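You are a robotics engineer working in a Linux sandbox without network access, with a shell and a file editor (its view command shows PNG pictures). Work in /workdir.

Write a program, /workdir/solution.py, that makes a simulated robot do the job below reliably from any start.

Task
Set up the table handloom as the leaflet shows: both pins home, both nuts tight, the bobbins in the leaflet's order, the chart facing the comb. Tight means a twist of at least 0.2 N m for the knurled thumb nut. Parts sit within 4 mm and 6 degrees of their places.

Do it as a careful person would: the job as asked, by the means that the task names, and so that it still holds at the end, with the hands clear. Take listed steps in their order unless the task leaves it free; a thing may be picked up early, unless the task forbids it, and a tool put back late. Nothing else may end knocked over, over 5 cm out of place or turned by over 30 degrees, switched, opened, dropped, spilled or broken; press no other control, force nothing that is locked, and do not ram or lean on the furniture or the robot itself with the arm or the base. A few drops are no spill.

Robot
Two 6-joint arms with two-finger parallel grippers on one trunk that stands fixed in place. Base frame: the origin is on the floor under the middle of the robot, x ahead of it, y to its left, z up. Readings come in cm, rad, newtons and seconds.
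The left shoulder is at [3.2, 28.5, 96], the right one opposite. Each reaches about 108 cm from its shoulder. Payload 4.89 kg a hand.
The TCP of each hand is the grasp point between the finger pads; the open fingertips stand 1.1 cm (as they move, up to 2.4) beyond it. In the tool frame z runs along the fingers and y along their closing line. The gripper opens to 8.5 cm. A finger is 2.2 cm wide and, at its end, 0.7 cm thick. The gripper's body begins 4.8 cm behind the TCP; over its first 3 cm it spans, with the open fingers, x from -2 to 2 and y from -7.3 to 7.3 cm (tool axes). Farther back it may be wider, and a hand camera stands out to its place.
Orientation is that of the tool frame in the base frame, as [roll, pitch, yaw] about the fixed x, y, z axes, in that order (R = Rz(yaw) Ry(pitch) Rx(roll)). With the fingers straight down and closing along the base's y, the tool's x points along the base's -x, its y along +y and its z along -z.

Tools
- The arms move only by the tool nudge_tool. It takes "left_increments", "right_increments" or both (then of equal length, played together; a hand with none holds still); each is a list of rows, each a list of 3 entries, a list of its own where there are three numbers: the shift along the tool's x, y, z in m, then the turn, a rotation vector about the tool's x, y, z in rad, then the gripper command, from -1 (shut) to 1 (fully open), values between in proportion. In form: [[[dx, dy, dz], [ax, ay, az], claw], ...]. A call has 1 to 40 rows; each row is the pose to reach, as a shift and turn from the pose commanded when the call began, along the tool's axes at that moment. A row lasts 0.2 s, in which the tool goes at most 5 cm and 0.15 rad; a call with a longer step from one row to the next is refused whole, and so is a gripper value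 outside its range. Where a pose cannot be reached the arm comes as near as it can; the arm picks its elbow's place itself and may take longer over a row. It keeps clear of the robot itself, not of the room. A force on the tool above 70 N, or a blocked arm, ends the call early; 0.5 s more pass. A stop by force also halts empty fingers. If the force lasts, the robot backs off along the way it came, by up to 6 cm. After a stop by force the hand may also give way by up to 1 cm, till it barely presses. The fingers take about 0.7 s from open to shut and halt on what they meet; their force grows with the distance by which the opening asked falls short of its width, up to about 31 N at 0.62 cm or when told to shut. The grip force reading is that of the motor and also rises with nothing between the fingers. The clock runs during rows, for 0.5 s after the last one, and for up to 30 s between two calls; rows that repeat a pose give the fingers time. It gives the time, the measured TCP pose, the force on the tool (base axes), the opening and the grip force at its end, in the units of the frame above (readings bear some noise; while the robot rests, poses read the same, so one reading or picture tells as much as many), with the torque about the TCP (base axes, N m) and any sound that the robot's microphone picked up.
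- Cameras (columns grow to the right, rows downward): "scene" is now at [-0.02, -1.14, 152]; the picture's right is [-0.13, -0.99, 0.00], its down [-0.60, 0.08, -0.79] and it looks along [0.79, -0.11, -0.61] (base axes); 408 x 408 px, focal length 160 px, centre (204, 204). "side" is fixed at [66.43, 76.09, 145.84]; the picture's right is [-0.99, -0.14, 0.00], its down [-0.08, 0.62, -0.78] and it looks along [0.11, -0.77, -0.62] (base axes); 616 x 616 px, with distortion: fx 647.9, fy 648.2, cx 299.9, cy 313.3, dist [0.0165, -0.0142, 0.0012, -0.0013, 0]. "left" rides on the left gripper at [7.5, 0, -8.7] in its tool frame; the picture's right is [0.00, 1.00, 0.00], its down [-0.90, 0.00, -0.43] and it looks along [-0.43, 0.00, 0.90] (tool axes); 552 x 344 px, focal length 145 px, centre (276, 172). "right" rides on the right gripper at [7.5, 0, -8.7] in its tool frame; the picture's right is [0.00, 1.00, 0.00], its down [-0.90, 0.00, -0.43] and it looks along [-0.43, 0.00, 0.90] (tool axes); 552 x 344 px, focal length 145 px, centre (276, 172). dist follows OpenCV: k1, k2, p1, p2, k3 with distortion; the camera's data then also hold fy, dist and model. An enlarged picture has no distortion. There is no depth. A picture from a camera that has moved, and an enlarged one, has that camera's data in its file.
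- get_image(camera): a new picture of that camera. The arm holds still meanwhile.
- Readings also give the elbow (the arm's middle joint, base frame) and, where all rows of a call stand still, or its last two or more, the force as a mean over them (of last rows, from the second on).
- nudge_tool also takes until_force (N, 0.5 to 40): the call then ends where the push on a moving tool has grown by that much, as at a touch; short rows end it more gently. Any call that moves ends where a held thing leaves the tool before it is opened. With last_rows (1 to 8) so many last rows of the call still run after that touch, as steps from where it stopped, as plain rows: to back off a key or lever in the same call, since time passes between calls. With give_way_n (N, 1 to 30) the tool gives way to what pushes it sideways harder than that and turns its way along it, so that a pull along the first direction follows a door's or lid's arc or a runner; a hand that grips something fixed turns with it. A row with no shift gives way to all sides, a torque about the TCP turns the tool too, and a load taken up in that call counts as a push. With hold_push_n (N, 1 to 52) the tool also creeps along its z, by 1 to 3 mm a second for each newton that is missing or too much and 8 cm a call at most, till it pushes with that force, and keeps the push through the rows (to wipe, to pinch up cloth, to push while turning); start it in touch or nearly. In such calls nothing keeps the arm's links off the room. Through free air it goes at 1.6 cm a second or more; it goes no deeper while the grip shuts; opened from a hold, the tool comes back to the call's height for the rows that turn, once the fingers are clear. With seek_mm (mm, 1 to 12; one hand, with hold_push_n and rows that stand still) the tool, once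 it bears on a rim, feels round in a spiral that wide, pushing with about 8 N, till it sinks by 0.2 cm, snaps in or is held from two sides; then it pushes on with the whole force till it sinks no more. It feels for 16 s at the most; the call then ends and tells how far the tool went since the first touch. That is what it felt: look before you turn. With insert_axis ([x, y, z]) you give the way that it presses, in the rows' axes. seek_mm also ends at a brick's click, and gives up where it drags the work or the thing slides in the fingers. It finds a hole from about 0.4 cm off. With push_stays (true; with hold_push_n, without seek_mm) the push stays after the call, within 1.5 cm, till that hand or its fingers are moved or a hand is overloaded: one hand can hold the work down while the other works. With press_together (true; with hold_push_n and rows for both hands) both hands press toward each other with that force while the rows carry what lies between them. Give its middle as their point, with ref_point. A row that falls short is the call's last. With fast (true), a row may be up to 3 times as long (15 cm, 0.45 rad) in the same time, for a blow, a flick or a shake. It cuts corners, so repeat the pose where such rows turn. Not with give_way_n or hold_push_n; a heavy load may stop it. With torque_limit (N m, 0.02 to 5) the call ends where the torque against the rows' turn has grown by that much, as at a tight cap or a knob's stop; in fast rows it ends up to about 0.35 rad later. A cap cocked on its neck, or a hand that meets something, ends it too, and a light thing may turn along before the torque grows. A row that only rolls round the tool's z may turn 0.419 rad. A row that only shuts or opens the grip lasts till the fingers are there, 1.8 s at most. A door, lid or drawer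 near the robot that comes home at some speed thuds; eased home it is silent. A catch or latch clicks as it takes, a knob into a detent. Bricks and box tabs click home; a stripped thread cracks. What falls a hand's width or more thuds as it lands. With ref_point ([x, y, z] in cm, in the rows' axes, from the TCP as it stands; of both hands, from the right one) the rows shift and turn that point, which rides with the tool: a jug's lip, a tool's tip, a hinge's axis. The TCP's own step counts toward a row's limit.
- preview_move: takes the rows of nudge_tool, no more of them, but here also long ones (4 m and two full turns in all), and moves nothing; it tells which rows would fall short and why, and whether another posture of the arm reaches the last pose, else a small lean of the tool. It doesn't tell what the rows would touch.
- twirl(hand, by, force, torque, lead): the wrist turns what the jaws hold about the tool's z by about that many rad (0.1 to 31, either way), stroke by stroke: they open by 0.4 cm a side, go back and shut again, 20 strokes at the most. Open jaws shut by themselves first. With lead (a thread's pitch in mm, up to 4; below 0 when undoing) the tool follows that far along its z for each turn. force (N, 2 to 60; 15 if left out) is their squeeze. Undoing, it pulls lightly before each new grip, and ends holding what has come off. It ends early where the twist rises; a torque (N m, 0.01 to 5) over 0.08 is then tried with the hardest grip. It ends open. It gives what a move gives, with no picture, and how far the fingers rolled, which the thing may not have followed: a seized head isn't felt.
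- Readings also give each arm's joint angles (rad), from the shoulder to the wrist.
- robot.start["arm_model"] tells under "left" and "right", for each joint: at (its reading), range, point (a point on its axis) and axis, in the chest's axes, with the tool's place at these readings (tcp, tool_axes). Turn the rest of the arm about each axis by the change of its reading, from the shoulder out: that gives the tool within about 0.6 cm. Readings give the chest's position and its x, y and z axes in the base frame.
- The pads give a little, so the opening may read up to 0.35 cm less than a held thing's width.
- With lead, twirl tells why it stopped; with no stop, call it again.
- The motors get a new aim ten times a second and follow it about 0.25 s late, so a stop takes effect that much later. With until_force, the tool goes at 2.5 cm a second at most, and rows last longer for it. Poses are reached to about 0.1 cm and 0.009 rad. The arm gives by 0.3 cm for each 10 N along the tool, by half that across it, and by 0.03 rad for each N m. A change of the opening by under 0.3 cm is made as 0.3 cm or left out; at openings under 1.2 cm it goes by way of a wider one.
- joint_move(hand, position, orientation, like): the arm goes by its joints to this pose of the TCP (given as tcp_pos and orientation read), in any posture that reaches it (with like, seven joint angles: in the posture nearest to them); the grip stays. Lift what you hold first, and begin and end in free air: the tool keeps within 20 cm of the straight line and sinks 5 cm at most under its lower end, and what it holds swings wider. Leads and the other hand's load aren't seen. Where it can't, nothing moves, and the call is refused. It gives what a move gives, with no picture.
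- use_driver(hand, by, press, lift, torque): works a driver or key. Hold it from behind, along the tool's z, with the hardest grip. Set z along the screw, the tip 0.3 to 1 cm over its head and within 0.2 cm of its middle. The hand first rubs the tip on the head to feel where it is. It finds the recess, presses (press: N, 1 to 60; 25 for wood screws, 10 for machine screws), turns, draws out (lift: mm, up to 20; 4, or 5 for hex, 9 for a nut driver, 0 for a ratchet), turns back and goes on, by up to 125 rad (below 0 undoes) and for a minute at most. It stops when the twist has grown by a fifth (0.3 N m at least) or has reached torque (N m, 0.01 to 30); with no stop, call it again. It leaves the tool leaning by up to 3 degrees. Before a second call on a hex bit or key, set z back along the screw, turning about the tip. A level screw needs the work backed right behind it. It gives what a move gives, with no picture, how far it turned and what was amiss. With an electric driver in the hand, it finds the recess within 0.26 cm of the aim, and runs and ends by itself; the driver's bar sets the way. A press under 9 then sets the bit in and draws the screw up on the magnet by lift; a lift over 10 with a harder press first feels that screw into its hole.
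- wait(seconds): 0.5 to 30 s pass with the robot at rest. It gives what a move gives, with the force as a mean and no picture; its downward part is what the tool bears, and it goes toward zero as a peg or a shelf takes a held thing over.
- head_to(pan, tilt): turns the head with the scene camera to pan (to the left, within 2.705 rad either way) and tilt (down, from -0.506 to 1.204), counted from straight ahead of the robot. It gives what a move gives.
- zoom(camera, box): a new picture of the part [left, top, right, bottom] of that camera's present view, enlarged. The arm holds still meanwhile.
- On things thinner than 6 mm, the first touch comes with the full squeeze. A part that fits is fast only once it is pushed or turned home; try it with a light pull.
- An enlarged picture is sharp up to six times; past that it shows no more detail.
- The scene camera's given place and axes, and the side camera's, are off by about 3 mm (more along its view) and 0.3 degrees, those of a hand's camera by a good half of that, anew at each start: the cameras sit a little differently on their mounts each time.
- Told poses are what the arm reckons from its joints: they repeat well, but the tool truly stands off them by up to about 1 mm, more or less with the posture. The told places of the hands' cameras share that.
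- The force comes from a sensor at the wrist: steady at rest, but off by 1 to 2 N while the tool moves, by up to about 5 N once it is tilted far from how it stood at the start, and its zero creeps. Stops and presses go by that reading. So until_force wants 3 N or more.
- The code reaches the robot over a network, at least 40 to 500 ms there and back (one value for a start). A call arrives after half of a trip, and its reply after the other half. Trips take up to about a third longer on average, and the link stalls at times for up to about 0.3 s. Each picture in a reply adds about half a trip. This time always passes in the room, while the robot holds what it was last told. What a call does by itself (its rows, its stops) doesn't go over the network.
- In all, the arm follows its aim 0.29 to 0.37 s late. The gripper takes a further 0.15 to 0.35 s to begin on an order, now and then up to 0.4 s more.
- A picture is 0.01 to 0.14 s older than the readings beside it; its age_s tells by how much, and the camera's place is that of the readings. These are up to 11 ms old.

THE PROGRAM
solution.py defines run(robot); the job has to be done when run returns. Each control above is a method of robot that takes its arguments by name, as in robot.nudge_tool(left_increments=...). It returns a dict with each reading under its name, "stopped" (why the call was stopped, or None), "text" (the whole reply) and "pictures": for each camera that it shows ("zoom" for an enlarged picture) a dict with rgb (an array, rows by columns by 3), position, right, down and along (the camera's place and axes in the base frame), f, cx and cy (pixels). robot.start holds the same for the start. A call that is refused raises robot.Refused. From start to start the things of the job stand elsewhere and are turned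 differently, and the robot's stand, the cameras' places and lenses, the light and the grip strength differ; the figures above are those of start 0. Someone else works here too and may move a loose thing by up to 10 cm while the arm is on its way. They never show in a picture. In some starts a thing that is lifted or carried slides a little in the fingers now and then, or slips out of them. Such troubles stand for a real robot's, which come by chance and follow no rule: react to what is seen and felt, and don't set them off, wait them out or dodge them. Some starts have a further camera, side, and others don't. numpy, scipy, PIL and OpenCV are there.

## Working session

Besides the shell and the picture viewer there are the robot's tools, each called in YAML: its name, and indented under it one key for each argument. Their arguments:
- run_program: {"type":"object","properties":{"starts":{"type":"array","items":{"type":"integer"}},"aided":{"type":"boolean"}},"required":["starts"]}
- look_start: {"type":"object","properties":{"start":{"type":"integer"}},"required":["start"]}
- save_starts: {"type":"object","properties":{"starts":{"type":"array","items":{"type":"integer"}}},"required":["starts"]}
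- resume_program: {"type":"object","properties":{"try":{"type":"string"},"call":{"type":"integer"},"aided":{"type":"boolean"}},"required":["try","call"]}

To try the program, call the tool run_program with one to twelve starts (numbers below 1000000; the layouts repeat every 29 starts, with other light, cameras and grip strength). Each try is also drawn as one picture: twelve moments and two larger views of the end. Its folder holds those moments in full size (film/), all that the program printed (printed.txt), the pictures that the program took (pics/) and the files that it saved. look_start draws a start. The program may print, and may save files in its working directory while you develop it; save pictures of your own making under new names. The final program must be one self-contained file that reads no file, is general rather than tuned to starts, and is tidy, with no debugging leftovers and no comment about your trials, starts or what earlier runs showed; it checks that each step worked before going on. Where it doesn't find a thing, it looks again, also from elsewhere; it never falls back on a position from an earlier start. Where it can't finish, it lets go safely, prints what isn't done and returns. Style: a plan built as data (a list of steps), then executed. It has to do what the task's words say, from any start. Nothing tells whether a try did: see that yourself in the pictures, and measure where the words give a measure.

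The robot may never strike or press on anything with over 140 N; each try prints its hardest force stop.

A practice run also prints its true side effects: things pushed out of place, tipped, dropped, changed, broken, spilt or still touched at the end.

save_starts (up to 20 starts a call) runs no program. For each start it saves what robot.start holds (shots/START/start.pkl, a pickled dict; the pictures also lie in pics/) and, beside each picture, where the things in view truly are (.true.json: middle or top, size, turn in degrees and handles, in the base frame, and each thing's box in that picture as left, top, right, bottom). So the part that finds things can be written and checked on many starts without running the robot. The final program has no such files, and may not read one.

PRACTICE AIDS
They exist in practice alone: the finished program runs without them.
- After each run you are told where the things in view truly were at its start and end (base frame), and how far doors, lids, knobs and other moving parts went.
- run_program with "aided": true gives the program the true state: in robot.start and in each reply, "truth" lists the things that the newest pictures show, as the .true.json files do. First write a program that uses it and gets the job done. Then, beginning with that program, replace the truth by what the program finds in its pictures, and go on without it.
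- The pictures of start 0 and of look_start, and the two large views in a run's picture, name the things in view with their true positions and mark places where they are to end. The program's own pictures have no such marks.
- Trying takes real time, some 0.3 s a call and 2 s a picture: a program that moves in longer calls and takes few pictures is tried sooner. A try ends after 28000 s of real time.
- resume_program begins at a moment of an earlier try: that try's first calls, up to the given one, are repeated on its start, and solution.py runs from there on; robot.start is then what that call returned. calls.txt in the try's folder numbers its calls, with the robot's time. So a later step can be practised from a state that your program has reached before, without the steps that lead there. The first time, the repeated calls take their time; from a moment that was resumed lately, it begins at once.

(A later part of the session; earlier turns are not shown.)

```bash
cd /workdir; cat src/h_seats.py src/i_plan.py
```

```text
# ---------------------------------------------------------------- putting parts into their seats
# A seat is set by marks on the parts that bear it; its way lists the offsets by which the part comes in.

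Seat = namedtuple('Seat', 'name kind marks way peg', defaults=[None])
SIDES = {'left': -POST_X, 'right': POST_X}
IN_PLACE = 0.3
THREAD_HEIGHT, THREAD_LEAD, STROKE, TIGHT = 0.63, 1.0, 1.8, 0.3


def seat_pose(bench, seat):
    """Where the part belongs, by the places of the parts that bear it."""
    marks = np.array([carry(bench.loom[host].pose, point) for host, point in seat.marks])
    axes = rigid(axes=bench.base.pose[:3, :3])
    if len(marks) > 1:
        axes = swing(axes[:3, 0], marks[1] - marks[0]) @ axes
    return shift(*marks.mean(0)) @ axes


def seat_stop(bench, seat, part):
    way = carry(rigid(axes=bench.base.pose[:3, :3]), seat.way)
    return Stop(bench, part, seat_pose(bench, seat), way, screwed=seat.kind is NUT)


def sight_seat(bench, arm, seat, part, regions):
    """Fits the part and the parts that bear it to new pictures from both hands and the head; gives the views."""
    free = list(dict.fromkeys([bench.base, part] + [bench.loom[host] for host, _ in seat.marks]))
    watched = bench.watch(arm, np.vstack(regions + [extent(part, 1), extent(bench.base, 0)]))
    views = bench.look(arm, regions) + watched
    adjust(free + [view.mount for view in watched], list(dict.fromkeys(free + list(bench.loom.values()))), views, bench.things)
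    if bench.base.support < DOUBTFUL:
        raise Trouble('the base is not where it was')
    return views


def line_up(bench, arm, seat, twin, doubt):
    """Brings the held part over its seat and gives the tool pose in which it is home."""
    part = arm.load

    def home():
        return seat_pose(bench, seat) @ twin @ inverse(part.local)

    hover = shift(*seat_stop(bench, seat, part).way[0])
    bench.travel(arm, hover @ home())
    for _ in range(4):
        marks = [carry(bench.loom[host].pose, point) for host, point in seat.marks]
        views = sight_seat(bench, arm, seat, part, [around([mark, carry(hover, mark)], 2.5) for mark in marks])
        find_in_hand(bench, arm, views, doubt)
        if part.support < DOUBTFUL:
            break
        doubt = False
        if misplacement(part.kind, part.pose, hover @ seat_pose(bench, seat) @ twin) < 0.45:
            return home()
        arm.move([shift(z=0.5) @ hover @ home(), hover @ home()], pace=1.0)
    raise Trouble(f'the {seat.name} could not be lined up')


def insert(bench, arm, seat, twin):
    """Feels the held part into its seat and eases off; where it meets something, draws it back and lines it up again."""
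    slack, beyond = (THREAD_HEIGHT + 0.2, 0) if seat.kind is NUT else (0.3, 0.3 if seat.kind is PIN else 0.12)
    for attempt, force in enumerate((5, 5, 8) if seat.kind is NUT else (9, 12, 15)):
        home = line_up(bench, arm, seat, twin, attempt > 0)
        way = seat_stop(bench, seat, arm.load).way
        outward = unit(way[-1])
        arm.move([shift(*offset) @ home for offset in [*way[1:], -beyond * outward]], pace=0.5, until_force=force)
        short = (arm.pose[:3, 3] - home[:3, 3]) @ outward
        if short < slack:
            if seat.kind in (COMB, CHART):
                arm.move([shift(z=0.15) @ arm.pose])
            return
        arm.move([shift(*offset) @ home for offset in way[::-1] if offset @ outward > short - 0.1] or [arm.pose], pace=1.0)
    raise Trouble(f'the {seat.name} does not go in')


def is_seated(bench, seat, part, views, benefit=0.04):
    """Fits the part in its seat, short of it, leaning there and anywhere near; tells whether it fits best in the seat.

    The seat has the benefit of the doubt, the more so against the loose fit, which is free to slide along the line of sight."""
    screwed_on = seat.kind is NUT and f'{seat.name} tight' not in bench.achieved
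    home, found = seat_pose(bench, seat) @ shift(z=THREAD_HEIGHT * screwed_on), []
    outward = unit(seat_stop(bench, seat, part).way[-1])
    rivals = [shift(*reach * outward) @ home for reach in (0.5, 1.0, 1.6)]
    rivals += [home @ turn(X, lean) for lean in (-5, 5) if seat.kind in (COMB, CHART)]
    for pose, spread, handicap in [(part.pose, astray(part.kind), benefit + 0.1), (home, ON_LOOM, 0),
                                   *((rival, ON_LOOM, benefit) for rival in rivals)]:
        part.put(pose, spread, pivot=np.zeros(3) if spread is ON_LOOM else None)
        adjust([part], [part], views, bench.things, (0.15, 0.1, 0.06, 0.04))
        found.append((part.support - handicap, part.support, part.pose))
    _, part.support, pose = max(found, key=lambda entry: entry[0])
    part.put(pose, astray(part.kind))
    if part.support < DOUBTFUL or np.linalg.norm(part.middle - carry(home, part.shape.middle)) > IN_PLACE:
        bench.loom.pop(seat.name, None)
        return False
    part.put(found[1][2], ON_LOOM, bench.base, np.zeros(3))
    bench.loom[seat.name] = part
    return True


def has_fallen_in(bench, seat):
    """Whether a part that got away has ended up in this seat."""
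    for part in bench.spare(seat.kind) if seat.peg is None else bobbin_for(bench, seat.peg):
        if not bench.holder(part) and misplacement(part.kind, part.pose, seat_pose(bench, seat)) < 1:
            for arm in bench.arms:
                bench.park(arm)
            part.way_in = seat_stop(bench, seat, part).way
            return is_seated(bench, seat, part, sight_seat(bench, bench.arms[0], seat, part, [extent(part, 2)]), 0.0)
    return False


def part_for(bench, seat):
    """Of the parts that suit the seat: one in a hand, else the nearest that needs no second grip, else the nearest."""
    def is_handy(part):
        return bench.holder(part) or best_hold(holds(bench.arms, part.kind.grips), [seat_stop(bench, seat, part), resting(bench, part)])

    parts = bench.spare(seat.kind) if seat.peg is None else bobbin_for(bench, seat.peg)
    if not parts:
        raise Trouble(f'the {seat.name} is nowhere to be seen')
    parts.sort(key=lambda part: 0 if bench.holder(part) else np.linalg.norm(part.middle - seat_pose(bench, seat)[:3, 3]))
    return next(filter(is_handy, parts), parts[0]) if len(parts) > 1 else parts[0]


def install(seat, bench):
    if has_fallen_in(bench, seat):
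        return
    part = part_for(bench, seat)
    goal = seat_stop(bench, seat, part)
    part.goal = goal.pose
    arm, pose = fetch(bench, part, goal)
    bench.park(bench.other(arm))
    insert(bench, arm, seat, inverse(goal.pose) @ pose)
    if seat.kind is NUT:
        part.put(part.pose, LEVEL)
        arm.load = None
        arm.twirl(1.0, TIGHT, THREAD_LEAD)
        arm.move([arm.pose @ BACK_OFF], pace=1.5)
    else:
        let_go(arm)
    part.way_in = goal.way
    if not is_seated(bench, seat, part, sight_seat(bench, arm, seat, part, [extent(part, 2)])):
        raise Trouble(f'the {seat.name} is not in its seat')


def tighten(seat, bench):
    """Screws a nut down in short strokes that keep the fingers off the pegs, till it twice holds against the twist."""
    free_hands(bench)
    nut = bench.loom[seat.name]
    stop = seat_stop(bench, seat, nut)
    if not (hold := best_hold(holds(bench.arms, NUT.grips), [stop])):
        raise Trouble(f'no hand gets at the {seat.name}')
    (arm, grip), stalls = hold, 0
    twin = inverse(stop.pose) @ stop.best(*hold)[1]
    bench.park(bench.other(arm))
    bench.travel(arm, shift(z=THREAD_HEIGHT) @ stop.pose @ twin @ grip.pose @ BACK_OFF)
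    arm.set_gap(grip.width + 1.2)
    sight_seat(bench, arm, seat, nut, [extent(nut, 2)])
    home = seat_pose(bench, seat) @ twin @ grip.pose
    height = (inverse(seat_pose(bench, seat)) @ nut.pose)[2, 3]
    arm.move([shift(z=height) @ home], pace=0.5, until_force=5)
    for _ in range(40):
        arm.move([shift(z=max(height, 0.1)) @ home @ turn(Z, -SWEEP)])
        rolled = arm.twirl(STROKE, TIGHT, THREAD_LEAD)
        height -= rolled * THREAD_LEAD / (20 * math.pi)
        stalls = stalls + 1 if 'twist' in (arm.stopped or '') else 0
        if stalls >= 2 and rolled < 0.2:
            break
    arm.move([home @ BACK_OFF], pace=1.5)
    nut.put(seat_pose(bench, seat) @ shift(z=max(height, 0)), ON_LOOM, bench.base, np.zeros(3))
    if stalls < 2:
        raise Trouble(f'the {seat.name} does not tighten')
    if height > IN_PLACE:
        raise Trouble(f'the {seat.name} sticks above the head rail')
    bench.achieved.add(f'{seat.name} tight')


def studs_in_reach(bench, pose):
    """Whether a plumb hand will get at both nuts with the base in this pose."""
    def reaches(arm, x):
        nut = pose @ shift(x, 0, PLATE_TOP + POST_LENGTH + RAIL_THICKNESS + THREAD_HEIGHT)
        posture = arm.posture(nut @ NUT.grips[0].pose @ BACK_OFF)
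        return posture and posture.elbow > 0.36

    return all(any(reaches(arm, x) for arm in bench.arms) for x in SIDES.values())


def draw_base_near(bench):
    """Slides the base by the least that brings both nuts within reach."""
    free_hands(bench)
    base = bench.base
    moves = sorted(itertools.product(np.arange(0, -12, -0.5), np.arange(-3, 3.1, 0.5), range(-12, 13, 3)),
                   key=lambda move: math.hypot(move[0], move[1], 0.3 * move[2]))
    for x, y, yaw in moves:
        pose = shift(x, y) @ base.pose @ turn(Z, yaw)
        if (studs_in_reach(bench, shift(x=1.0) @ pose)
                and all(has_room(bench, base, blend(base.pose, pose, share), 0.7 * share) for share in (1, 0.5))
                and slide(bench, base, pose)):
            return
    raise Trouble('the base cannot be brought within reach')


# ---------------------------------------------------------------- the plan

def on_uprights(y, z):
    return [(f'{side} upright', (0, y, z)) for side in SIDES]


def from_above(depth, clearance=3.6):
    return [(0, 0, depth + clearance), (0, 0, depth + 0.3)]


def over_hook(side):
    return [(0, 2.2 * side, 3.0), (0, 0.6 * side, 2.2), (0, 0.25 * side, 1.7), (0, 0.05 * side, 0.6)]


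FRAME = [
    *(Seat(f'{side} upright', UPRIGHT, [('base', (x, 0, PLATE_TOP))], from_above(SOCKET_TOP - PLATE_TOP))
      for side, x in SIDES.items()),
    *(Seat(f'{side} pin', PIN, [('base', (x, -SOCKET_FACE, PIN_Z))], [(0, -PIN_SHANK - 1.2, 0), (0, -PIN_SHANK - 0.3, 0)])
      for side, x in SIDES.items()),
    Seat('comb', COMB, [('base', (0, COMB_Y, PLATE_TOP))], from_above(SLOT_TOP - PLATE_TOP)),
    Seat('chart', CHART, [('base', (0, CHART_Y, PLATE_TOP))], from_above(SLOT_TOP - PLATE_TOP)),
    Seat('lower beam', BEAM, on_uprights(-HOOK_Y, HOOK_SEATS[0] + 0.5),
         [(0, -2.8, 4.2), (0, -2.0, 3.0), (0, -0.8, 2.2), (0, -0.25, 1.8), (0, -0.05, 0.6)]),
    Seat('front rod', ROD, on_uprights(-HOOK_Y, HOOK_SEATS[1] + 0.5),
         [(0, -2.6, 2.6), (0, -0.8, 2.1), (0, -0.25, 1.7), (0, -0.05, 0.6)]),
    Seat('back rod', ROD, on_uprights(HOOK_Y, HOOK_SEATS[1] + 0.5), over_hook(1)),
    Seat('upper beam', BEAM, on_uprights(-HOOK_Y, HOOK_SEATS[2] + 0.5), over_hook(-1)),
    Seat('head rail', RAIL, on_uprights(0, POST_LENGTH), from_above(STUD_LENGTH, 1.6)),
]
NUTS = [Seat(f'{side} nut', NUT, [(f'{side} upright', (0, 0, POST_LENGTH + RAIL_THICKNESS))], [(0, 0, 2.6), (0, 0, 1.4)])
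        for side in SIDES]
BOBBINS = [Seat(f'bobbin {peg + 1}', BOBBIN, [('head rail', (x, 0, RAIL_THICKNESS))], from_above(PEG_LENGTH, 2.2), peg)
           for peg, x in enumerate(PEG_XS)][::-1]


def inspect(bench):
    """With the hands clear, looks whether every part is still in its seat."""
    for arm in bench.arms:
        bench.park(arm)
    region, parts = np.vstack([extent(part, 1) for part in bench.loom.values()]), list(bench.loom.values())
    cameras = [arm.camera for arm in bench.arms] + [bench.head]
    views = [View(camera.picture(region), Body(camera.mount.pose, HAND_CAMERA), bench.limbs()) for camera in cameras]
    adjust(parts + [view.mount for view in views], parts, views, bench.things)
    if bench.base.support < DOUBTFUL:
        raise Trouble('the base is not where it was')
    for seat in FRAME + NUTS + BOBBINS:
        part = bench.loom[seat.name]
        if part.shown > 0.5 and part.support < 0.5 * DOUBTFUL:
            bench.lose(part)
            bench.achieved.discard(f'{seat.name} tight')
            raise Trouble(f'the {seat.name} has left its seat')
        if seat.kind in (COMB, CHART) and not is_seated(bench, seat, part, views, 0.1):
            raise Trouble(f'the {seat.name} has tipped in its slot')
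    bench.achieved.add('inspected')


Step = namedtuple('Step', 'name act is_done')


def achieving(name, act, mark):
    return Step(name, act, lambda bench: mark in bench.achieved)


def installing(seat):
    return Step(f'put the {seat.name} in place', functools.partial(install, seat), lambda bench: seat.name in bench.loom)


def tightening(seat):
    return achieving(f'tighten the {seat.name}', functools.partial(tighten, seat), f'{seat.name} tight')


def is_near_enough(bench):
    return 'base' in bench.loom and ('right nut tight' in bench.achieved or studs_in_reach(bench, bench.base.pose))


PLAN = [
    achieving('calibrate the cameras', calibrate, 'calibrated'),
    achieving('find the parts and read the leaflet', take_stock, 'surveyed'),
    Step('stand the base within reach', draw_base_near, is_near_enough),
    *map(installing, FRAME),
    *(step(seat) for seat in NUTS for step in (installing, tightening)),
    *map(installing, BOBBINS),
    achieving('inspect the loom', inspect, 'inspected'),
]
PATIENCE = 6


def undone(bench):
    return [step for step in PLAN if not step.is_done(bench)]


def give_up(bench):
    """Lays down what the hands hold and takes them clear."""
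    for arm in bench.arms:
        try:
            if arm.has_dropped:
                arm.load = None
            if arm.load:
                lay_down(bench, arm, back=True)
            bench.travel(arm, shift(62, 30 * arm.side, TABLE_TOP + 34) @ tool_axes())
        except Exception as trouble:
            print(f'clearing the {arm.name} hand: {trouble}')


def run(robot):
    """Does the first step of the plan that is not done, again and again; after a trouble it takes stock anew."""
    bench, setbacks = Bench(robot), Counter()
    while (steps := undone(bench)) and setbacks[steps[0].name] < PATIENCE:
        try:
            steps[0].act(bench)
        except Exception as trouble:
            print(f'{steps[0].name}: {trouble}')
            setbacks[steps[0].name] += 1
            bench.achieved.discard('surveyed')
    if steps:
        give_up(bench)
        print('not done:', '; '.join(step.name for step in steps if step is not PLAN[1] or len(bench.loom) < 2))
    else:
        print('the loom is set up')
```

```bash
cd /workdir; cat src/d_arm.py src/e_bench.py
```

```text
# ---------------------------------------------------------------- the arms

DOWN = rigid(axes=np.diag([-1.0, 1.0, -1.0]))
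LENS = rigid((7.5, 0, -8.7), np.array([[0, -0.902, -0.431], [1, 0, 0], [0, -0.431, 0.902]]))
UPPER_ARM, FOREARM, WRIST_ASIDE, WRIST_LINK, HAND_LENGTH = 42.5, 39.2, 13.4, 10.0, 24.2
Posture = namedtuple('Posture', 'elbow pitch sway roll forearm wrist')


def tool_axes(yaw=0.0, lean=0.0):
    """Fingers down with the camera toward the robot, then leant to point ahead and turned to the left."""
    return turn(Z, yaw) @ turn(Y, -lean) @ DOWN


@functools.cache
def hand_shape(gap):
    half, tip, crank = gap / 2, fingertip(gap), 0.8 * (1 - gap / WIDEST) - 0.12
    knee = np.array([3.7, -8.4]) + 3.17 * np.array([math.cos(crank), math.sin(crank)])
    pad = [(half, tip), (half + 0.7, tip), (half + 0.7, tip - 3.75), (half, tip - 3.75)]
    backing = [(half + 0.7, tip - 0.4), (half + 1.25, tip - 0.8), (half + 1.3, tip - 3.75), (half + 0.7, tip - 3.75)]
    linkage = [(half + 0.1, tip - 3.75), (half + 1.4, tip - 3.7), (half + 3.2, tip - 4.7), knee + (0.1, 0.3),
               knee - (0.1, 0.6), (3, -9.5), (0.6, -7.8)]
    shape = Shape(0.3).box((-1.9, 1.9), (-3.9, 3.9), (-10, -4.8), False)
    for side, (wide, outline) in itertools.product((-1, 1), ((1.1, pad), (0.75, backing), (1.95, linkage))):
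        shape.slab((-wide, wide), [(side * y, z) for y, z in outline], False)
    shape.solid(carry(LENS, list(itertools.product((-1.5, 1.5), (-1.5, 1.5), (-2.8, -0.6)))), False)
    shape.box((3.5, 7), (-1, 1), (-12.5, -9.6), False).box((-5.5, -3), (-2.2, 2.2), (-12.4, -8), False)
    shape.spacing = 1.0
    return shape.round(0 * Z, Z, [(-20, 3.9), (-8.5, 3.9)]).round(0 * Z, Z, [(-31, 5), (-20, 4.5)]).finish()


def pads_shape():
    """The edges of the wide open finger pads that the hand's own camera sees."""
    shape = Shape(0.1).box((-1.9, 1.9), (-3.9, 3.9), (-10, -4.8), False)
    for inner, outer in ((4.27, 4.87), (-4.27, -4.87)):
        shape.line((-1.1, inner, -1.4), (-1.1, inner, 0.95))
        shape.line((-0.95, inner, 1.1), (0.95, inner, 1.1))
        shape.line((1.1, 1.02 * inner, 1.2), (1.1, 0.98 * outer, 1.2))
        shape.line((1.1, outer, 0.6), (1.1, outer, 1.1))
    return shape.finish()


FOREARM_SHAPE = Shape(2).round(0 * Z, Z, [(-6, 6.5), (FOREARM + 4, 5)]).finish()
WRIST_SHAPE = (Shape(2).round(0 * Z, Z, [(-WRIST_LINK - 6, 5), (0, 5)])
               .round(-WRIST_LINK * Z, Y, [(-WRIST_ASIDE - 5, 5), (0, 5)]).finish())


class Arm:
    """One arm: its readings, its reach, its moves and its camera."""

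    def __init__(self, robot, name, side):
        self.robot, self.name, self.side = robot, name, side
        self.root = np.array([6.0, 42.0 * side, 96.0])
        self.hand, self.load, self.claw, self.grasp = Body(np.eye(4)), None, 1.0, 0.0
        self.read(robot.start)
        self.camera = Camera(robot, name, HAND_CAMERA, self.hand)

    @property
    def pose(self):
        return self.hand.local

    @property
    def grip(self):
        return Grip(inverse(self.load.local), self.gap, 0.0)

    @property
    def has_dropped(self):
        return self.load is not None and self.gap < min(0.4 * self.grasp, 0.3)

    def read(self, reply):
        axes = Rotation.from_euler('xyz', reply[f'{self.name}_orientation']).as_matrix()
        self.hand.local = rigid(reply[f'{self.name}_tcp_pos'], axes)
        self.gap = float(np.clip(reply[f'{self.name}_finger_gap'], 0, WIDEST))
        self.stopped = reply.get('stopped')
        return reply

    def posture(self, tool):
        """The elbow-up posture that gives a tool pose, or None if it lies too near a limit."""
        centre = tool[:3, 3] - HAND_LENGTH * tool[:3, 2] - self.root
        radius = math.hypot(centre[0], centre[1])
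        if radius < 2 * WRIST_ASIDE:
            return None
        bearing = math.atan2(centre[1], centre[0]) + self.side * math.asin(WRIST_ASIDE / radius)
        plane = np.array([[math.cos(bearing), math.sin(bearing), 0], [-math.sin(bearing), math.cos(bearing), 0], Z])
        (out, _, up), axes = plane @ centre, plane @ tool[:3, :3]
        slant = math.atan2(-axes[2, 2], axes[0, 2]) % (2 * math.pi)
        link = np.array([math.sin(slant), 0, math.cos(slant)])
        out, up = out - WRIST_LINK * link[0], up - WRIST_LINK * link[2]
        elbow = math.acos(np.clip((out ** 2 + up ** 2 - UPPER_ARM ** 2 - FOREARM ** 2) / (2 * UPPER_ARM * FOREARM), -1, 1))
        lift = math.atan2(out, up) - math.atan2(FOREARM * math.sin(elbow), UPPER_ARM + FOREARM * math.cos(elbow))
        pitch = (lift + elbow + math.pi - slant) % (2 * math.pi) - math.pi / 2
        sway, roll = math.asin(np.clip(axes[1, 2], -1, 1)), self.side * math.atan2(-link @ axes[:, 1], -link @ axes[:, 0])
        if not (0.28 < elbow < 2.6 and -0.9 < pitch < 3.6 and abs(sway) < 1.25 and abs(roll) < 2.9):
            return None
        frame = rigid(self.root, plane.T)
        forearm = frame @ shift(UPPER_ARM * math.sin(lift), 0, UPPER_ARM * math.cos(lift)) @ turn(Y, math.degrees(lift + elbow))
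        across = -self.side * Y
        wrist = frame @ rigid(plane @ centre, np.column_stack([np.cross(across, link), across, link]))
        return Posture(elbow, pitch, sway, roll, forearm, wrist)

    def limbs(self, tool=None, gap=None):
        """The shapes and poses of the hand, wrist and forearm."""
        tool = self.pose if tool is None else tool
        posture = self.posture(tool)
        links = [(WRIST_SHAPE, posture.wrist), (FOREARM_SHAPE, posture.forearm)] if posture else []
        return [(hand_shape(round(5 * (self.gap if gap is None else gap)) / 5), tool)] + links

    def move(self, waypoints, pace=4.0, rest=0, **options):
        """Goes through tool poses, easing in and out of each, at most pace cm a row."""
        poses, base = [], self.pose
        for start, end in itertools.pairwise([base] + list(waypoints)):
            distance, angle = gap_between(start, end)
            count = math.ceil(1.5 * max(distance / pace, angle / 7.5, 0.1))
            poses += [blend(start, end, share ** 2 * (3 - 2 * share)) for share in np.arange(1, count + 1) / count]
        poses += poses[-1:] * rest
        while poses:
            twists = [to_twist(inverse(base) @ pose) for pose in poses[:40]]
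            twists = list(itertools.takewhile(lambda twist: np.linalg.norm(twist[3:]) < 2.8, twists))
            rows = [[(twist[:3] / 100).tolist(), twist[3:].tolist(), self.claw] for twist in twists]
            reply = self.read(self.robot.nudge_tool(**{f'{self.name}_increments': rows}, **options))
            base, poses = poses[len(rows) - 1], [] if self.stopped else poses[len(rows):]
        if self.has_dropped:
            raise Trouble(f'the {self.load.name} slipped out of the fingers')
        return reply

    def set_gap(self, gap):
        self.claw = min(2 * gap / WIDEST - 1, 1.0)
        self.move([self.pose], rest=3)

    def twirl(self, angle, torque, lead):
        """Screws the thing between the fingers in by one stroke; gives the angle (rad) that they rolled."""
        reply = self.read(self.robot.twirl(hand=self.name, by=angle, torque=torque, lead=lead))
        self.claw = 2 * self.gap / WIDEST - 1
        return reply['fingers rolled']


# ---------------------------------------------------------------- the bench: what is where, and ways through it

TABLE_TOP = 74.0
OPENING, SNUG, AMPLE, CROSSING, SWEEP = 1.4, 0.6, 0.6, 15, 57
BACK_OFF, LOOK_OFF = shift(z=-3), shift(-2.5, 0, -6)
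EASY_AIM = tool_axes(lean=15)[:3, 2]
CUBE = np.array(list(itertools.product((-1, 1), repeat=3)))
ROOM_SHAPE = Shape(50).box((30, 160), (-110, 110), (-8, 0), False).box((106, 160), (-110, 110), (50, 90), False).finish()


def cheapest(options, surcharge):
    """Of (cost, option) pairs, the one whose cost and surcharge together are about the least."""
    best = (math.inf, None)
    for cost, option in sorted(options, key=lambda pair: pair[0]):
        if cost + 0.15 >= best[0]:
            break
        best = min(best, (cost + surcharge(option), option), key=lambda pair: pair[0])
    return best


def stand_off(arm, tool):
    """Where the hand waits and looks before it closes in; nearer to the shoulder if the arm is too short."""
    poses = [shift(*pull * unit(arm.root - tool[:3, 3])) @ tool @ LOOK_OFF for pull in (0, 2, 4)]
    return next(filter(arm.posture, poses), poses[-1])


def stride(start, end):
    distance, angle = gap_between(start, end)
    return math.hypot(distance, angle / 5)


def gates(arm, tool):
    """Poses above a tool pose, drawn back toward the shoulder, and leant or turned for a longer reach."""
    outward = unit((tool[:3, 3] - arm.root) * (1, 1, 0))
    axes = rigid(axes=tool[:3, :3])
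    leanings = [axes, turn(np.cross(outward, Z), 20) @ axes, tool_axes(heading(outward), 25)]
    return [tool @ shift(z=-back) for back in (6, 14)] + [
        shift(*tool[:3, 3] + rise * Z - pull * outward) @ leaning
        for rise, pull, leaning in itertools.product((5, 11, 18, 26), (0, 12), leanings)]


class Bench:
    """The two arms and everything that has been found on the table."""

    def __init__(self, robot):
        self.robot = robot
        self.arms = [Arm(robot, 'left', 1), Arm(robot, 'right', -1)]
        self.head = Camera(robot, 'scene', HEAD_CAMERA)
        self.surroundings = Body(shift(z=TABLE_TOP), shape=ROOM_SHAPE, name='table and shelf')
        self.things, self.lost, self.tried, self.loom, self.wanted, self.achieved = [], [], [], {}, None, set()

    @property
    def base(self):
        return self.loom['base']

    def all(self, kind):
        return [thing for thing in self.things if thing.kind is kind]

    def spare(self, kind):
        return [thing for thing in self.all(kind) if thing not in self.loom.values()]

    def lose(self, thing):
        """Notes that a thing is not where it was thought to be."""
        self.things.remove(thing)
        self.loom = {name: part for name, part in self.loom.items() if part is not thing or name == 'base'}
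        self.lost.append(thing)

    def other(self, arm):
        return self.arms[arm is self.arms[0]]

    def holder(self, part):
        return next((arm for arm in self.arms if arm.load is part), None)

    def obstacles(self, part=None):
        return [(thing.shape, thing.pose) for thing in [self.surroundings] + self.things if thing is not part]

    @staticmethod
    def room(movers, obstacles, enough):
        for shape, pose in movers:
            back = inverse(pose)
            for other, place in obstacles:
                enough = shape.room(other, back @ place, enough)
        return enough

    def room_around(self, arm, tool, enough):
        """The room, up to enough, that an arm and its load would have in a tool pose."""
        load = [(arm.load.shape, tool @ arm.load.local)] if arm.load else []
        return self.room(arm.limbs(tool) + load, self.obstacles(arm.load) + self.other(arm).limbs(), enough)

    def route(self, arm, target, margin):
        """The shortest clear way to a tool pose through gates above both ends, or None.

        The room that is asked for grows to the margin with the distance from the ends."""
        ends = [arm.pose, target]

        def is_free(tool):
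            need = min(margin, 0.25 * min(gap_between(tool, end)[0] for end in ends) - 0.15)
            return self.room_around(arm, tool, need) >= need

        def is_clear(start, end):
            tools = [blend(start, end, share) for share in np.linspace(0, 1, 2 + int(stride(start, end) / 1.5))]
            postures = [arm.posture(tool) for tool in tools[1:]]
            return (all(postures) and all(abs(one.roll - two.roll) < 1 for one, two in itertools.pairwise(postures))
                    and all(map(is_free, tools[:0:-4])) and all(map(is_free, tools[1:])))

        nodes = ends + [gate for end in ends for gate in gates(arm, end) if arm.posture(gate) and is_free(gate)]
        queue, routes = [(0.0, 0.0, 0, 0)], {}
        while queue and 1 not in routes:
            _, spent, node, before = heapq.heappop(queue)
            if node not in routes and (node == 0 or is_clear(nodes[before], nodes[node])):
                routes[node] = routes[before] + [nodes[node]] if node else []
                for onward in set(range(len(nodes))) - set(routes):
                    cost = spent + stride(nodes[node], nodes[onward]) + 3
                    heapq.heappush(queue, (cost + 1.5 * stride(nodes[onward], target), cost, onward, node))
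        return routes.get(1)

    def back_out(self, arm):
        """Feels the hand out of a tight place, by the straight way that has the most room."""
        def roominess(end):
            return sum(self.room_around(arm, blend(arm.pose, end, share), 1) for share in (0.15, 0.3, 0.5, 0.75, 1))

        ways = [arm.pose @ shift(z=-6)] + [shift(*6 * unit(way)) @ arm.pose for way in (Z, Z - X, -X, Z + Y, Z - Y)]
        arm.move([max(filter(arm.posture, ways), key=roominess, default=ways[0])], pace=0.5, until_force=8)

    def travel(self, arm, target):
        if stride(arm.pose, target) < 0.2:
            return
        route = self.route(arm, target, 1.8) or self.route(arm, target, 0.7)
        if not route and self.room_around(arm, arm.pose, 2) < 2:
            self.back_out(arm)
            route = self.route(arm, target, 0.7)
        if not route:
            raise Trouble(f'the {arm.name} hand has no clear way')
        arm.move(route)
        if not arm.stopped and gap_between(arm.pose, target)[0] > 0.25:
            arm.move([target], pace=1.0)
        if gap_between(arm.pose, target)[0] > 0.6:
            raise Trouble(f'the {arm.name} hand did not arrive ({arm.stopped})')

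    def lookout(self, arm):
        """Where an idle hand waits, with its camera on the loom."""
        x, y = self.base.pose[:2, 3]
        return shift(x - 17, y + 40 * arm.side, TABLE_TOP + 32) @ turn(X, -30 * arm.side) @ tool_axes(lean=15)

    def park(self, arm):
        if gap_between(arm.pose, self.lookout(arm))[0] > 3:
            self.travel(arm, self.lookout(arm))

    def limbs(self):
        return [limb for arm in self.arms for limb in arm.limbs()]

    def look(self, arm, regions):
        """Pictures of each region by the working hand's camera."""
        return [View(arm.camera.picture(region), arm.camera.mount, self.limbs()) for region in regions]

    def watch(self, arm, region):
        """Pictures of a region by the idle hand's camera and the head's, with mounts that a fit may shift."""
        return [View(camera.picture(region), Body(camera.mount.pose, HAND_CAMERA), self.limbs())
                for camera in (self.other(arm).camera, self.head)]


def around(points, margin):
    return (np.reshape(points, (-1, 1, 3)) + margin * CUBE).reshape(-1, 3)


def extent(thing, margin):
    return around(carry(thing.pose, thing.shape.middle + CUBE * (thing.shape.high - thing.shape.middle)), margin)


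class Stop:
    """A pose in which a part is taken or left, and the offsets by which it comes there.

    A part that is to be screwed on wants a plumb hand that can roll either way from the loom's y."""

    def __init__(self, bench, part, pose, way=(3 * Z,), opening=OPENING, screwed=False, blockers=()):
        self.bench, self.part, self.pose, self.way, self.opening = bench, part, pose, way, opening
        self.screwed, self.blockers, self.known = screwed, list(blockers), {}
        self.poses = pose @ np.array(spins(Z, 180) if screwed else part.kind.twins)

    def awkwardness(self, grip):
        """For each way round that the part may lie, how far the tool is from hanging easily."""
        tools = self.poses @ grip.pose
        lean = np.arccos(np.clip(tools[:, :3, 2] @ EASY_AIM, -1, 1))
        return np.where(self.screwed & (tools[:, 2, 2] > -0.995), np.inf, (lean / 0.7) ** 2 + 0.4 * (1 + tools[:, 0, 0]))

    def hindrance(self, arm, grip, pose):
        """What speaks against a grip here: little room, a strained arm, and having been tried in vain before."""
        tool, opened = pose @ grip.pose, min(grip.width + self.opening, WIDEST)
        stations = [(at, opened, [(self.part.shape, pose)]) for at in (tool, tool @ BACK_OFF, stand_off(arm, tool))]
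        stations += [(shift(*offset) @ tool, grip.width, []) for offset in [0 * Z, *self.way]]
        postures = [arm.posture(station[0]) for station in stations]
        postures += [arm.posture(tool @ BACK_OFF @ turn(Z, roll)) for roll in (-SWEEP, SWEEP) if self.screwed]
        if not all(postures) or arm.side * (self.bench.base.middle[1] - tool[1, 3]) > CROSSING:
            return math.inf
        obstacles, room = self.bench.obstacles(self.part) + self.blockers, AMPLE
        for station, gap, part in stations:
            room = self.bench.room(arm.limbs(station, gap), obstacles + part, room)
            if room < 0.1:
                return math.inf
        strain = max(2 * max(0.8 - posture.elbow, 0) + 2 * max(abs(posture.sway) - 0.8, 0) + max(abs(posture.roll) - 2.2, 0)
                     for posture in postures)
        return 2 * (AMPLE - room) + strain + 0.7 * sum(stride(tool, other) < 2.5 for other in self.bench.tried)

    def best(self, arm, grip):
        """The cost of this grip here, and the part's pose that goes with it."""
        key = (arm.name, grip.pose.tobytes())
            self.known[key] = cheapest(zip(self.awkwardness(grip), self.poses), lambda pose: self.hindrance(arm, grip, pose))


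def best_hold(holds, stops):
    """Of (arm, grip) pairs, the easiest one that serves at all these stops, or None."""
    def surcharge(hold):
        total = 0.0
        for stop in stops:
            total += stop.best(*hold)[0] - stop.awkwardness(hold[1]).min() if total < math.inf else 0
        return total

    return cheapest([(hold[1].cost + sum(stop.awkwardness(hold[1]).min() for stop in stops), hold) for hold in holds],
                    surcharge)[1]
```

```bash
cd /workdir; cat src/c_vision.py
```

```text
# ---------------------------------------------------------------- pictures and model fitting
# A spread is the doubt in a pose: three shifts (cm) and three turns (degrees), in the axes of its anchor.

ON_TABLE = (0.6, 0.6, 0.08, 0.3, 0.3, 3)
ON_LOOM = (0.06, 0.06, 0.04, 0.5, 0.5, 0.7)
IN_HAND = (0.15, 0.05, 0.15, 0.4, 0.8, 0.5)
ROLLED = (0.15, 0.05, 0.15, 1.5, 0.8, 5)
SLID = (0.4, 0.05, 0.4, 0.5, 4, 0.5)
STANDING = (0.3, 0.3, 0.1, 0.12, 0.12, 0.5)
FLAT = (0.6, 0.6, 0.003, 0.01, 0.01, 3)
ASTRAY = (0.6, 0.6, 0.6, 4, 4, 4)
LEVEL = (0.6, 0.6, 0.6, 0.3, 0.3, 4)
HAND_CAMERA = (0.2, 0.2, 0.2, 0.2, 0.2, 0.2)
CALIBRATED = (0.001, 0.001, 0.001, 0.15, 0.15, 0.1)
HEAD_CAMERA = (0.4, 0.4, 0.6, 0.35, 0.35, 0.35)
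FAINT, DIRECTIONS = 0.3, 10


def astray(kind):
    """The spread for a thing that may lie anyhow; a small one shows its tilt too poorly, and is taken as level."""
    return LEVEL if kind.shape.reach < 3 else ASTRAY


class Body:
    """A pose that fitting may move; it rides on its anchor, if it has one."""

    def __init__(self, pose, spread=ASTRAY, shape=None, name='', kind=None):
        self.shape, self.name, self.kind = shape, name, kind
        self.support, self.shown, self.colour, self.elusive = 0.0, 0.0, None, False
        self.way_in, self.origin, self.goal = (3 * Z,), None, None
        self.put(pose, spread)

    @property
    def frame(self):
        return self.anchor.pose if self.anchor else np.eye(4)

    @property
    def pose(self):
        return self.frame @ self.local

    @property
    def middle(self):
        return carry(self.pose, self.shape.middle)

    def put(self, pose, spread, anchor=None, pivot=None):
        self.anchor, self.spread = anchor, np.r_[spread[:3], np.radians(spread[3:])]
        self.pivot = pivot if pivot is not None else self.shape.middle if self.shape else np.zeros(3)
        self.local = self.prior = inverse(self.frame) @ pose

    def chain(self):
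        return [self] + (self.anchor.chain() if self.anchor else [])

    def drift(self):
        return np.r_[carry(self.local, self.pivot) - carry(self.prior, self.pivot),
                     to_twist(self.local @ inverse(self.prior))[3:]]

    def follow(self):
        """Lets the expected pose of a loose thing follow it along the table, at the same height and tilt."""
        x, y, _, _, _, yaw = self.drift()
        pivot = carry(self.prior, self.pivot)
        self.prior = shift(*pivot + (x, y, 0)) @ turn(Z, math.degrees(yaw)) @ shift(*-pivot) @ self.prior

    def nudge(self, twist):
        pivot = carry(self.local, self.pivot)
        self.local = shift(*pivot) @ from_twist(twist) @ shift(*-pivot) @ self.local


def told_pose(picture):
    axes = np.column_stack([picture['right'], picture['down'], picture['along']])
    return rigid(picture['position'], Rotation.from_matrix(axes).as_matrix())


def joined(tiles, axis):
    """Pictures set edge to edge, each as bright as the one before."""
    whole = np.float32(tiles[0])
    for tile in map(np.float32, tiles[1:]):
        gain = np.median((whole.take(-1, axis) + 10) / (tile.take(0, axis) + 10))
        whole = np.concatenate([whole, gain * tile], axis)
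    return whole


class Camera:
    """A camera on the head or on a hand; its mount is how it truly sits against its told place."""

    def __init__(self, robot, name, spread, carrier=None):
        picture = robot.start['pictures'][name]
        self.robot, self.name, self.focal = robot, name, picture['f']
        self.size = np.array(np.shape(picture['rgb'])[1::-1])
        self.place, self.mount = Body(np.eye(4)), Body(np.eye(4), spread)
        self.place.put(told_pose(picture), spread, carrier)

    def picture(self, points, zoom=1):
        """The part of the view that holds these points, in as many tiles as it takes to enlarge it by zoom."""
        local = carry(inverse(self.place.pose), points)
        pixels = np.clip(self.focal * local[:, :2] / np.maximum(local[:, 2:], 1) + self.size / 2, 0, self.size)
        span = np.ptp(pixels, axis=0)
        tile = self.size * np.clip((span / self.size).max(), 1 / 6, 1 / zoom)
        columns, rows = counts = np.ceil(span / tile - 0.05).astype(int).clip(1)
        corner = np.clip(pixels.min(0) + (span - counts * tile) / 2, 0, self.size - counts * tile)
        corners = [corner + tile * (column, row) for row in range(rows) for column in range(columns)]
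        tiles = [self.robot.zoom(camera=self.name, box=np.r_[at, at + tile].tolist())['pictures']['zoom'] for at in corners]
        strips = [joined([each['rgb'] for each in tiles[row * columns:][:columns]], 1) for row in range(rows)]
        return dict(tiles[0], rgb=joined(strips, 0))


class View:
    """A picture, its camera's mount, and the robot's own limbs as they stood in it."""

    def __init__(self, picture, mount, limbs):
        self.told, self.mount, self.limbs = told_pose(picture), mount, limbs
        self.focal, self.centre = picture['f'], np.array([picture['cx'], picture['cy']]) - 0.5
        self.tone = cv2.GaussianBlur(np.sqrt(picture['rgb'] + 6), (0, 0), 0.8)
        self.size = np.array(self.tone.shape[1::-1])

    @property
    def pose(self):
        return self.told @ self.mount.pose

    def project(self, points):
        pose = self.pose
        local = (points - pose[:3, 3]) @ pose[:3, :3]
        return self.focal * local[..., :2] / np.maximum(local[..., 2:], 0.5) + self.centre

    def inside(self, pixels, border=3):
        return ((pixels > border) & (pixels < self.size - 1 - border)).all(-1)

    def sample(self, pixels):
        grid = pixels.reshape(len(pixels), -1, 2).astype(np.float32)
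        values = cv2.remap(self.tone, grid, None, cv2.INTER_LINEAR, borderMode=cv2.BORDER_REPLICATE)
        return values.reshape(pixels.shape[:-1] + (-1,))

    def uncovered(self, points, others):
        free = self.inside(self.project(points))
        for shape, pose in self.limbs + [(other.shape, other.pose) for other in others]:
            back = inverse(pose)
            free[free] = ~shape.hides(carry(back, points[free]), carry(back, self.pose[:3, 3]))
        return free

    def outline(self, shape, pose):
        """The shape's edge points (own frame) that face the camera, and their normals in the picture."""
        eye = self.pose[:3, 3]
        points, directions = shape.outline(carry(inverse(pose), eye))
        step = self.project(carry(pose, points + 0.01 * directions)) - self.project(carry(pose, points))
        keep = np.linalg.norm(step, axis=1) * np.linalg.norm(carry(pose, points) - eye, axis=1) > 0.002 * self.focal
        return points[keep], unit(step[keep])[:, ::-1] * (1, -1)

    def edges_near(self, pixels, normals, span):
        """Offsets along each normal (pixels) and strengths of the four clearest edges within the span."""
        steps = np.arange(-math.ceil(span) - 2, math.ceil(span) + 3)
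        line = pixels[:, None] + steps[None, :, None] * normals[:, None]
        beside = normals[:, None, ::-1] * (1, -1)
        profile = sum(self.sample(line + offset * beside) for offset in (-1.5, 0, 1.5)) / 3
        slope = np.linalg.norm(profile[:, 2:] - profile[:, :-2], axis=2) / 2
        before, middle, after = slope[:, :-2], slope[:, 1:-1], slope[:, 2:]
        peaks = np.where((middle >= before) & (middle > after), middle, 0)
        offsets = steps[2:-2] + 0.5 * (before - after) / np.minimum(before - 2 * middle + after, -1e-6)
        best = np.argsort(-peaks, axis=1)[:, :4]
        return np.take_along_axis(offsets, best, 1), np.take_along_axis(peaks, best, 1)


def rarity(normals):
    """Weights that let a thing's few short edges count beside its many long ones."""
    return 1 / (((normals @ normals.T) ** 8).sum(1) + 8)


class Sighting:
    """The edges of one thing in one view, matched to edges of the picture."""

    def __init__(self, view, thing, others):
        self.view, self.thing = view, thing
        points, normals = view.outline(thing.shape, thing.pose)
        keep = view.uncovered(carry(thing.pose, points), [other for other in others if other is not thing])
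        self.points, self.normals = points[keep], normals[keep]
        self.scale = view.focal / np.linalg.norm(carry(thing.pose, self.points) - view.pose[:3, 3], axis=1)

    def match(self, slack):
        self.pixels = self.view.project(carry(self.thing.pose, self.points))
        self.width = np.maximum(slack * self.scale, 1.0)
        self.offsets, strength = self.view.edges_near(self.pixels, self.normals, min(2.5 * self.width.max(), 60))
        self.trust = strength ** 2 / (strength ** 2 + FAINT ** 2)

    def misses(self):
        """For each edge point: how far the picture's edge lies off (pixels) and how well it fits."""
        moved = ((self.view.project(carry(self.thing.pose, self.points)) - self.pixels) * self.normals).sum(1)
        miss = self.offsets - moved[:, None]
        weight = self.trust * np.exp(-0.5 * (miss / self.width[:, None]) ** 2)
        share = weight ** 2 / (np.sum(weight ** 2, axis=1, keepdims=True) + 1e-12)
        return (share * miss).sum(1), weight.max(1)

    def slopes(self, free):
        """How the edge points move along their normals for a twist of each free body."""
        camera, points = self.view.pose, carry(self.thing.pose, self.points)
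        local = carry(inverse(camera), points)
        lateral = (self.normals * local[:, :2]).sum(1) / local[:, 2]
        pull = self.view.focal / local[:, 2:] * np.column_stack([self.normals, -lateral]) @ camera[:3, :3].T
        movers = [(body, 1, body.frame, carry(body.pose, body.pivot)) for body in self.thing.chain()]
        slopes = np.zeros((len(points), len(free), 6))
        for body, sign, frame, pivot in movers + [(self.view.mount, -1, self.view.told, carry(camera, self.view.mount.pivot))]:
            if body in free:
                slopes[:, free.index(body)] = sign * np.hstack([pull @ frame[:3, :3],
                                                                np.cross(points - pivot, pull) @ frame[:3, :3]])
        return slopes.reshape(len(points), -1)


def adjust(free, seen, views, others, slacks=(0.3, 0.15, 0.08, 0.04)):
    """Moves the free bodies till the edges of the seen things lie on those of the pictures.

    Of each seen thing, shown then tells how much is in view, and support what share of that the pictures bear out."""
    for body in free:
        if body.shape and not body.anchor:
            body.follow()
    stiffness = np.concatenate([body.spread for body in free]) ** -2
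    for stage, slack in enumerate(slacks):
        if stage % 2 == 0:
            sightings = [Sighting(view, thing, others) for thing in seen for view in views]
            sightings = [sighting for sighting in sightings if len(sighting.points)]
        for sighting in sightings:
            sighting.match(slack)
        for _ in range(4):
            matrix, vector = np.diag(stiffness), -stiffness * np.concatenate([body.drift() for body in free])
            for sighting in sightings:
                (miss, weight), slopes = sighting.misses(), sighting.slopes(free)
                weighted = slopes.T * weight / ((0.1 * sighting.scale) ** 2 + 2)
                matrix, vector = matrix + weighted @ slopes, vector + weighted @ miss
            for body, twist in zip(free, np.linalg.solve(matrix, vector).reshape(-1, 6)):
                body.nudge(twist)
    for thing in seen:
        own = [(rarity(each.normals), each.misses()[1]) for each in sightings if each.thing is thing]
        thing.shown = sum(share.sum() for share, _ in own)
        thing.support = sum(share @ weight for share, weight in own) / (thing.shown + 0.2)
    return sightings


class EdgeMap:
    """For each direction, how much more than by chance an edge runs within reach (pixels) of each place of a view."""

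    def __init__(self, view, reach, known):
        self.view, self.pool = view, max(1, round(reach / 1.5))
        unexplained = np.ones(view.tone.shape[:2], np.float32)
        for thing in known:
            cv2.fillConvexPoly(unexplained, cv2.convexHull(np.int32(view.project(carry(thing.pose, thing.shape.skin)))), 0.3)
        gx, gy = (cv2.Sobel(view.tone, cv2.CV_32F, *order, scale=1 / 8) for order in ((1, 0), (0, 1)))
        cosine, sine = (gx * gx - gy * gy).sum(2), 2 * (gx * gy).sum(2)
        power = np.hypot(cosine, sine)
        layers, window = [], np.ones((2 * round(reach) + 1,) * 2, np.uint8)
        for angle in np.arange(DIRECTIONS) * 2 * math.pi / DIRECTIONS:
            hit = np.maximum(2 * (cosine * math.cos(angle) + sine * math.sin(angle)) - power, 0) / (power + FAINT ** 2)
            hit = cv2.dilate(hit, window)[::self.pool, ::self.pool]
            layers.append(np.pad((hit - cv2.blur(hit, (21, 21))) * unexplained[::self.pool, ::self.pool], 1))
        self.height, self.layers = len(layers[0]), np.vstack(layers)

    def echo(self, shape, pose, offsets):
        """How well the shape's edges are borne out when it is shifted from the pose by each offset."""
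        points, normals = self.view.outline(shape, pose)
        weights = np.cumsum(rarity(normals[::3]).repeat(3)[:len(normals)])
        chosen = np.searchsorted(weights, (np.arange(48) + 0.5) / 48 * weights[-1])
        layer = np.round(np.arctan2(normals[chosen, 1], normals[chosen, 0]) / math.pi * DIRECTIONS) % DIRECTIONS
        back = inverse(self.view.pose)
        x, y, depth = np.float32(carry(back @ pose, points[chosen]).T[:, :, None]) + np.float32(back[:3, :3] @ offsets.T)[:, None]
        scale, (cx, cy) = self.view.focal / self.pool / np.maximum(depth, 1), np.float32(self.view.centre / self.pool + 1)
        rows = np.clip(scale * y + cy, 0, self.height - 1) + np.float32(self.height * layer[:, None])
        return cv2.remap(self.layers, scale * x + cx, rows, cv2.INTER_NEAREST).mean(0)


def ways_to_lie(kind, rests, yaws, step):
    """The poses that differ by more than step, each with the thing's middle over the origin and its foot at zero."""
    poses, marks = [], np.full((1, len(kind.keys), 3), 1e3)
    keys = np.array([carry(twin, kind.keys) for twin in kind.twins])
    for rest in rests:
        rest = shift(*-carry(rest, kind.shape.middle)[:2], -carry(rest, kind.shape.skin)[:, 2].min()) @ rest
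        for pose in (turn(Z, yaw) @ rest for yaw in yaws):
            if np.linalg.norm(carry(pose, keys)[:, None] - marks, axis=-1).max(-1).min() > step:
                poses.append(pose)
                marks = np.vstack([marks, carry(pose, keys[:1])])
    return poses


def likely_poses(kind, poses, low, high, step, views, known, count):
    """Of these poses, shifted all over the box from low to high, the count that the views bear out best."""
    middle = (low + high) / 2
    maps = [EdgeMap(view, 0.5 + 0.55 * step * view.focal / np.linalg.norm(middle - view.pose[:3, 3]), known)
            for view in views]
    tiles = [np.array_split(np.arange(start, end, step), math.ceil((end - start) / 32)) for start, end in zip(low[:2], high)]
    heights = np.linspace(low[2], high[2], 1 + round((high[2] - low[2]) / 0.7))
    ranked = []
    for xs, ys in itertools.product(*tiles):
        places = np.stack(np.meshgrid(xs, ys, heights), -1).reshape(-1, 3)
        centre = places.mean(0)
        for pose in poses:
            score = sum(each.echo(kind.shape, shift(*centre) @ pose, places - centre) for each in maps)
            for _ in range(count):
                best = score.argmax()
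                ranked.append((score[best], shift(*places[best]) @ pose))
                score[np.abs(places[:, :2] - places[best, :2]).max(1) < 1.5] = -np.inf
    found = []
    for _, pose in sorted(ranked, key=lambda pair: -pair[0]):
        if len(found) < count and all(misplacement(kind, pose, other) > 2 for other in found):
            found.append(pose)
    return found
```

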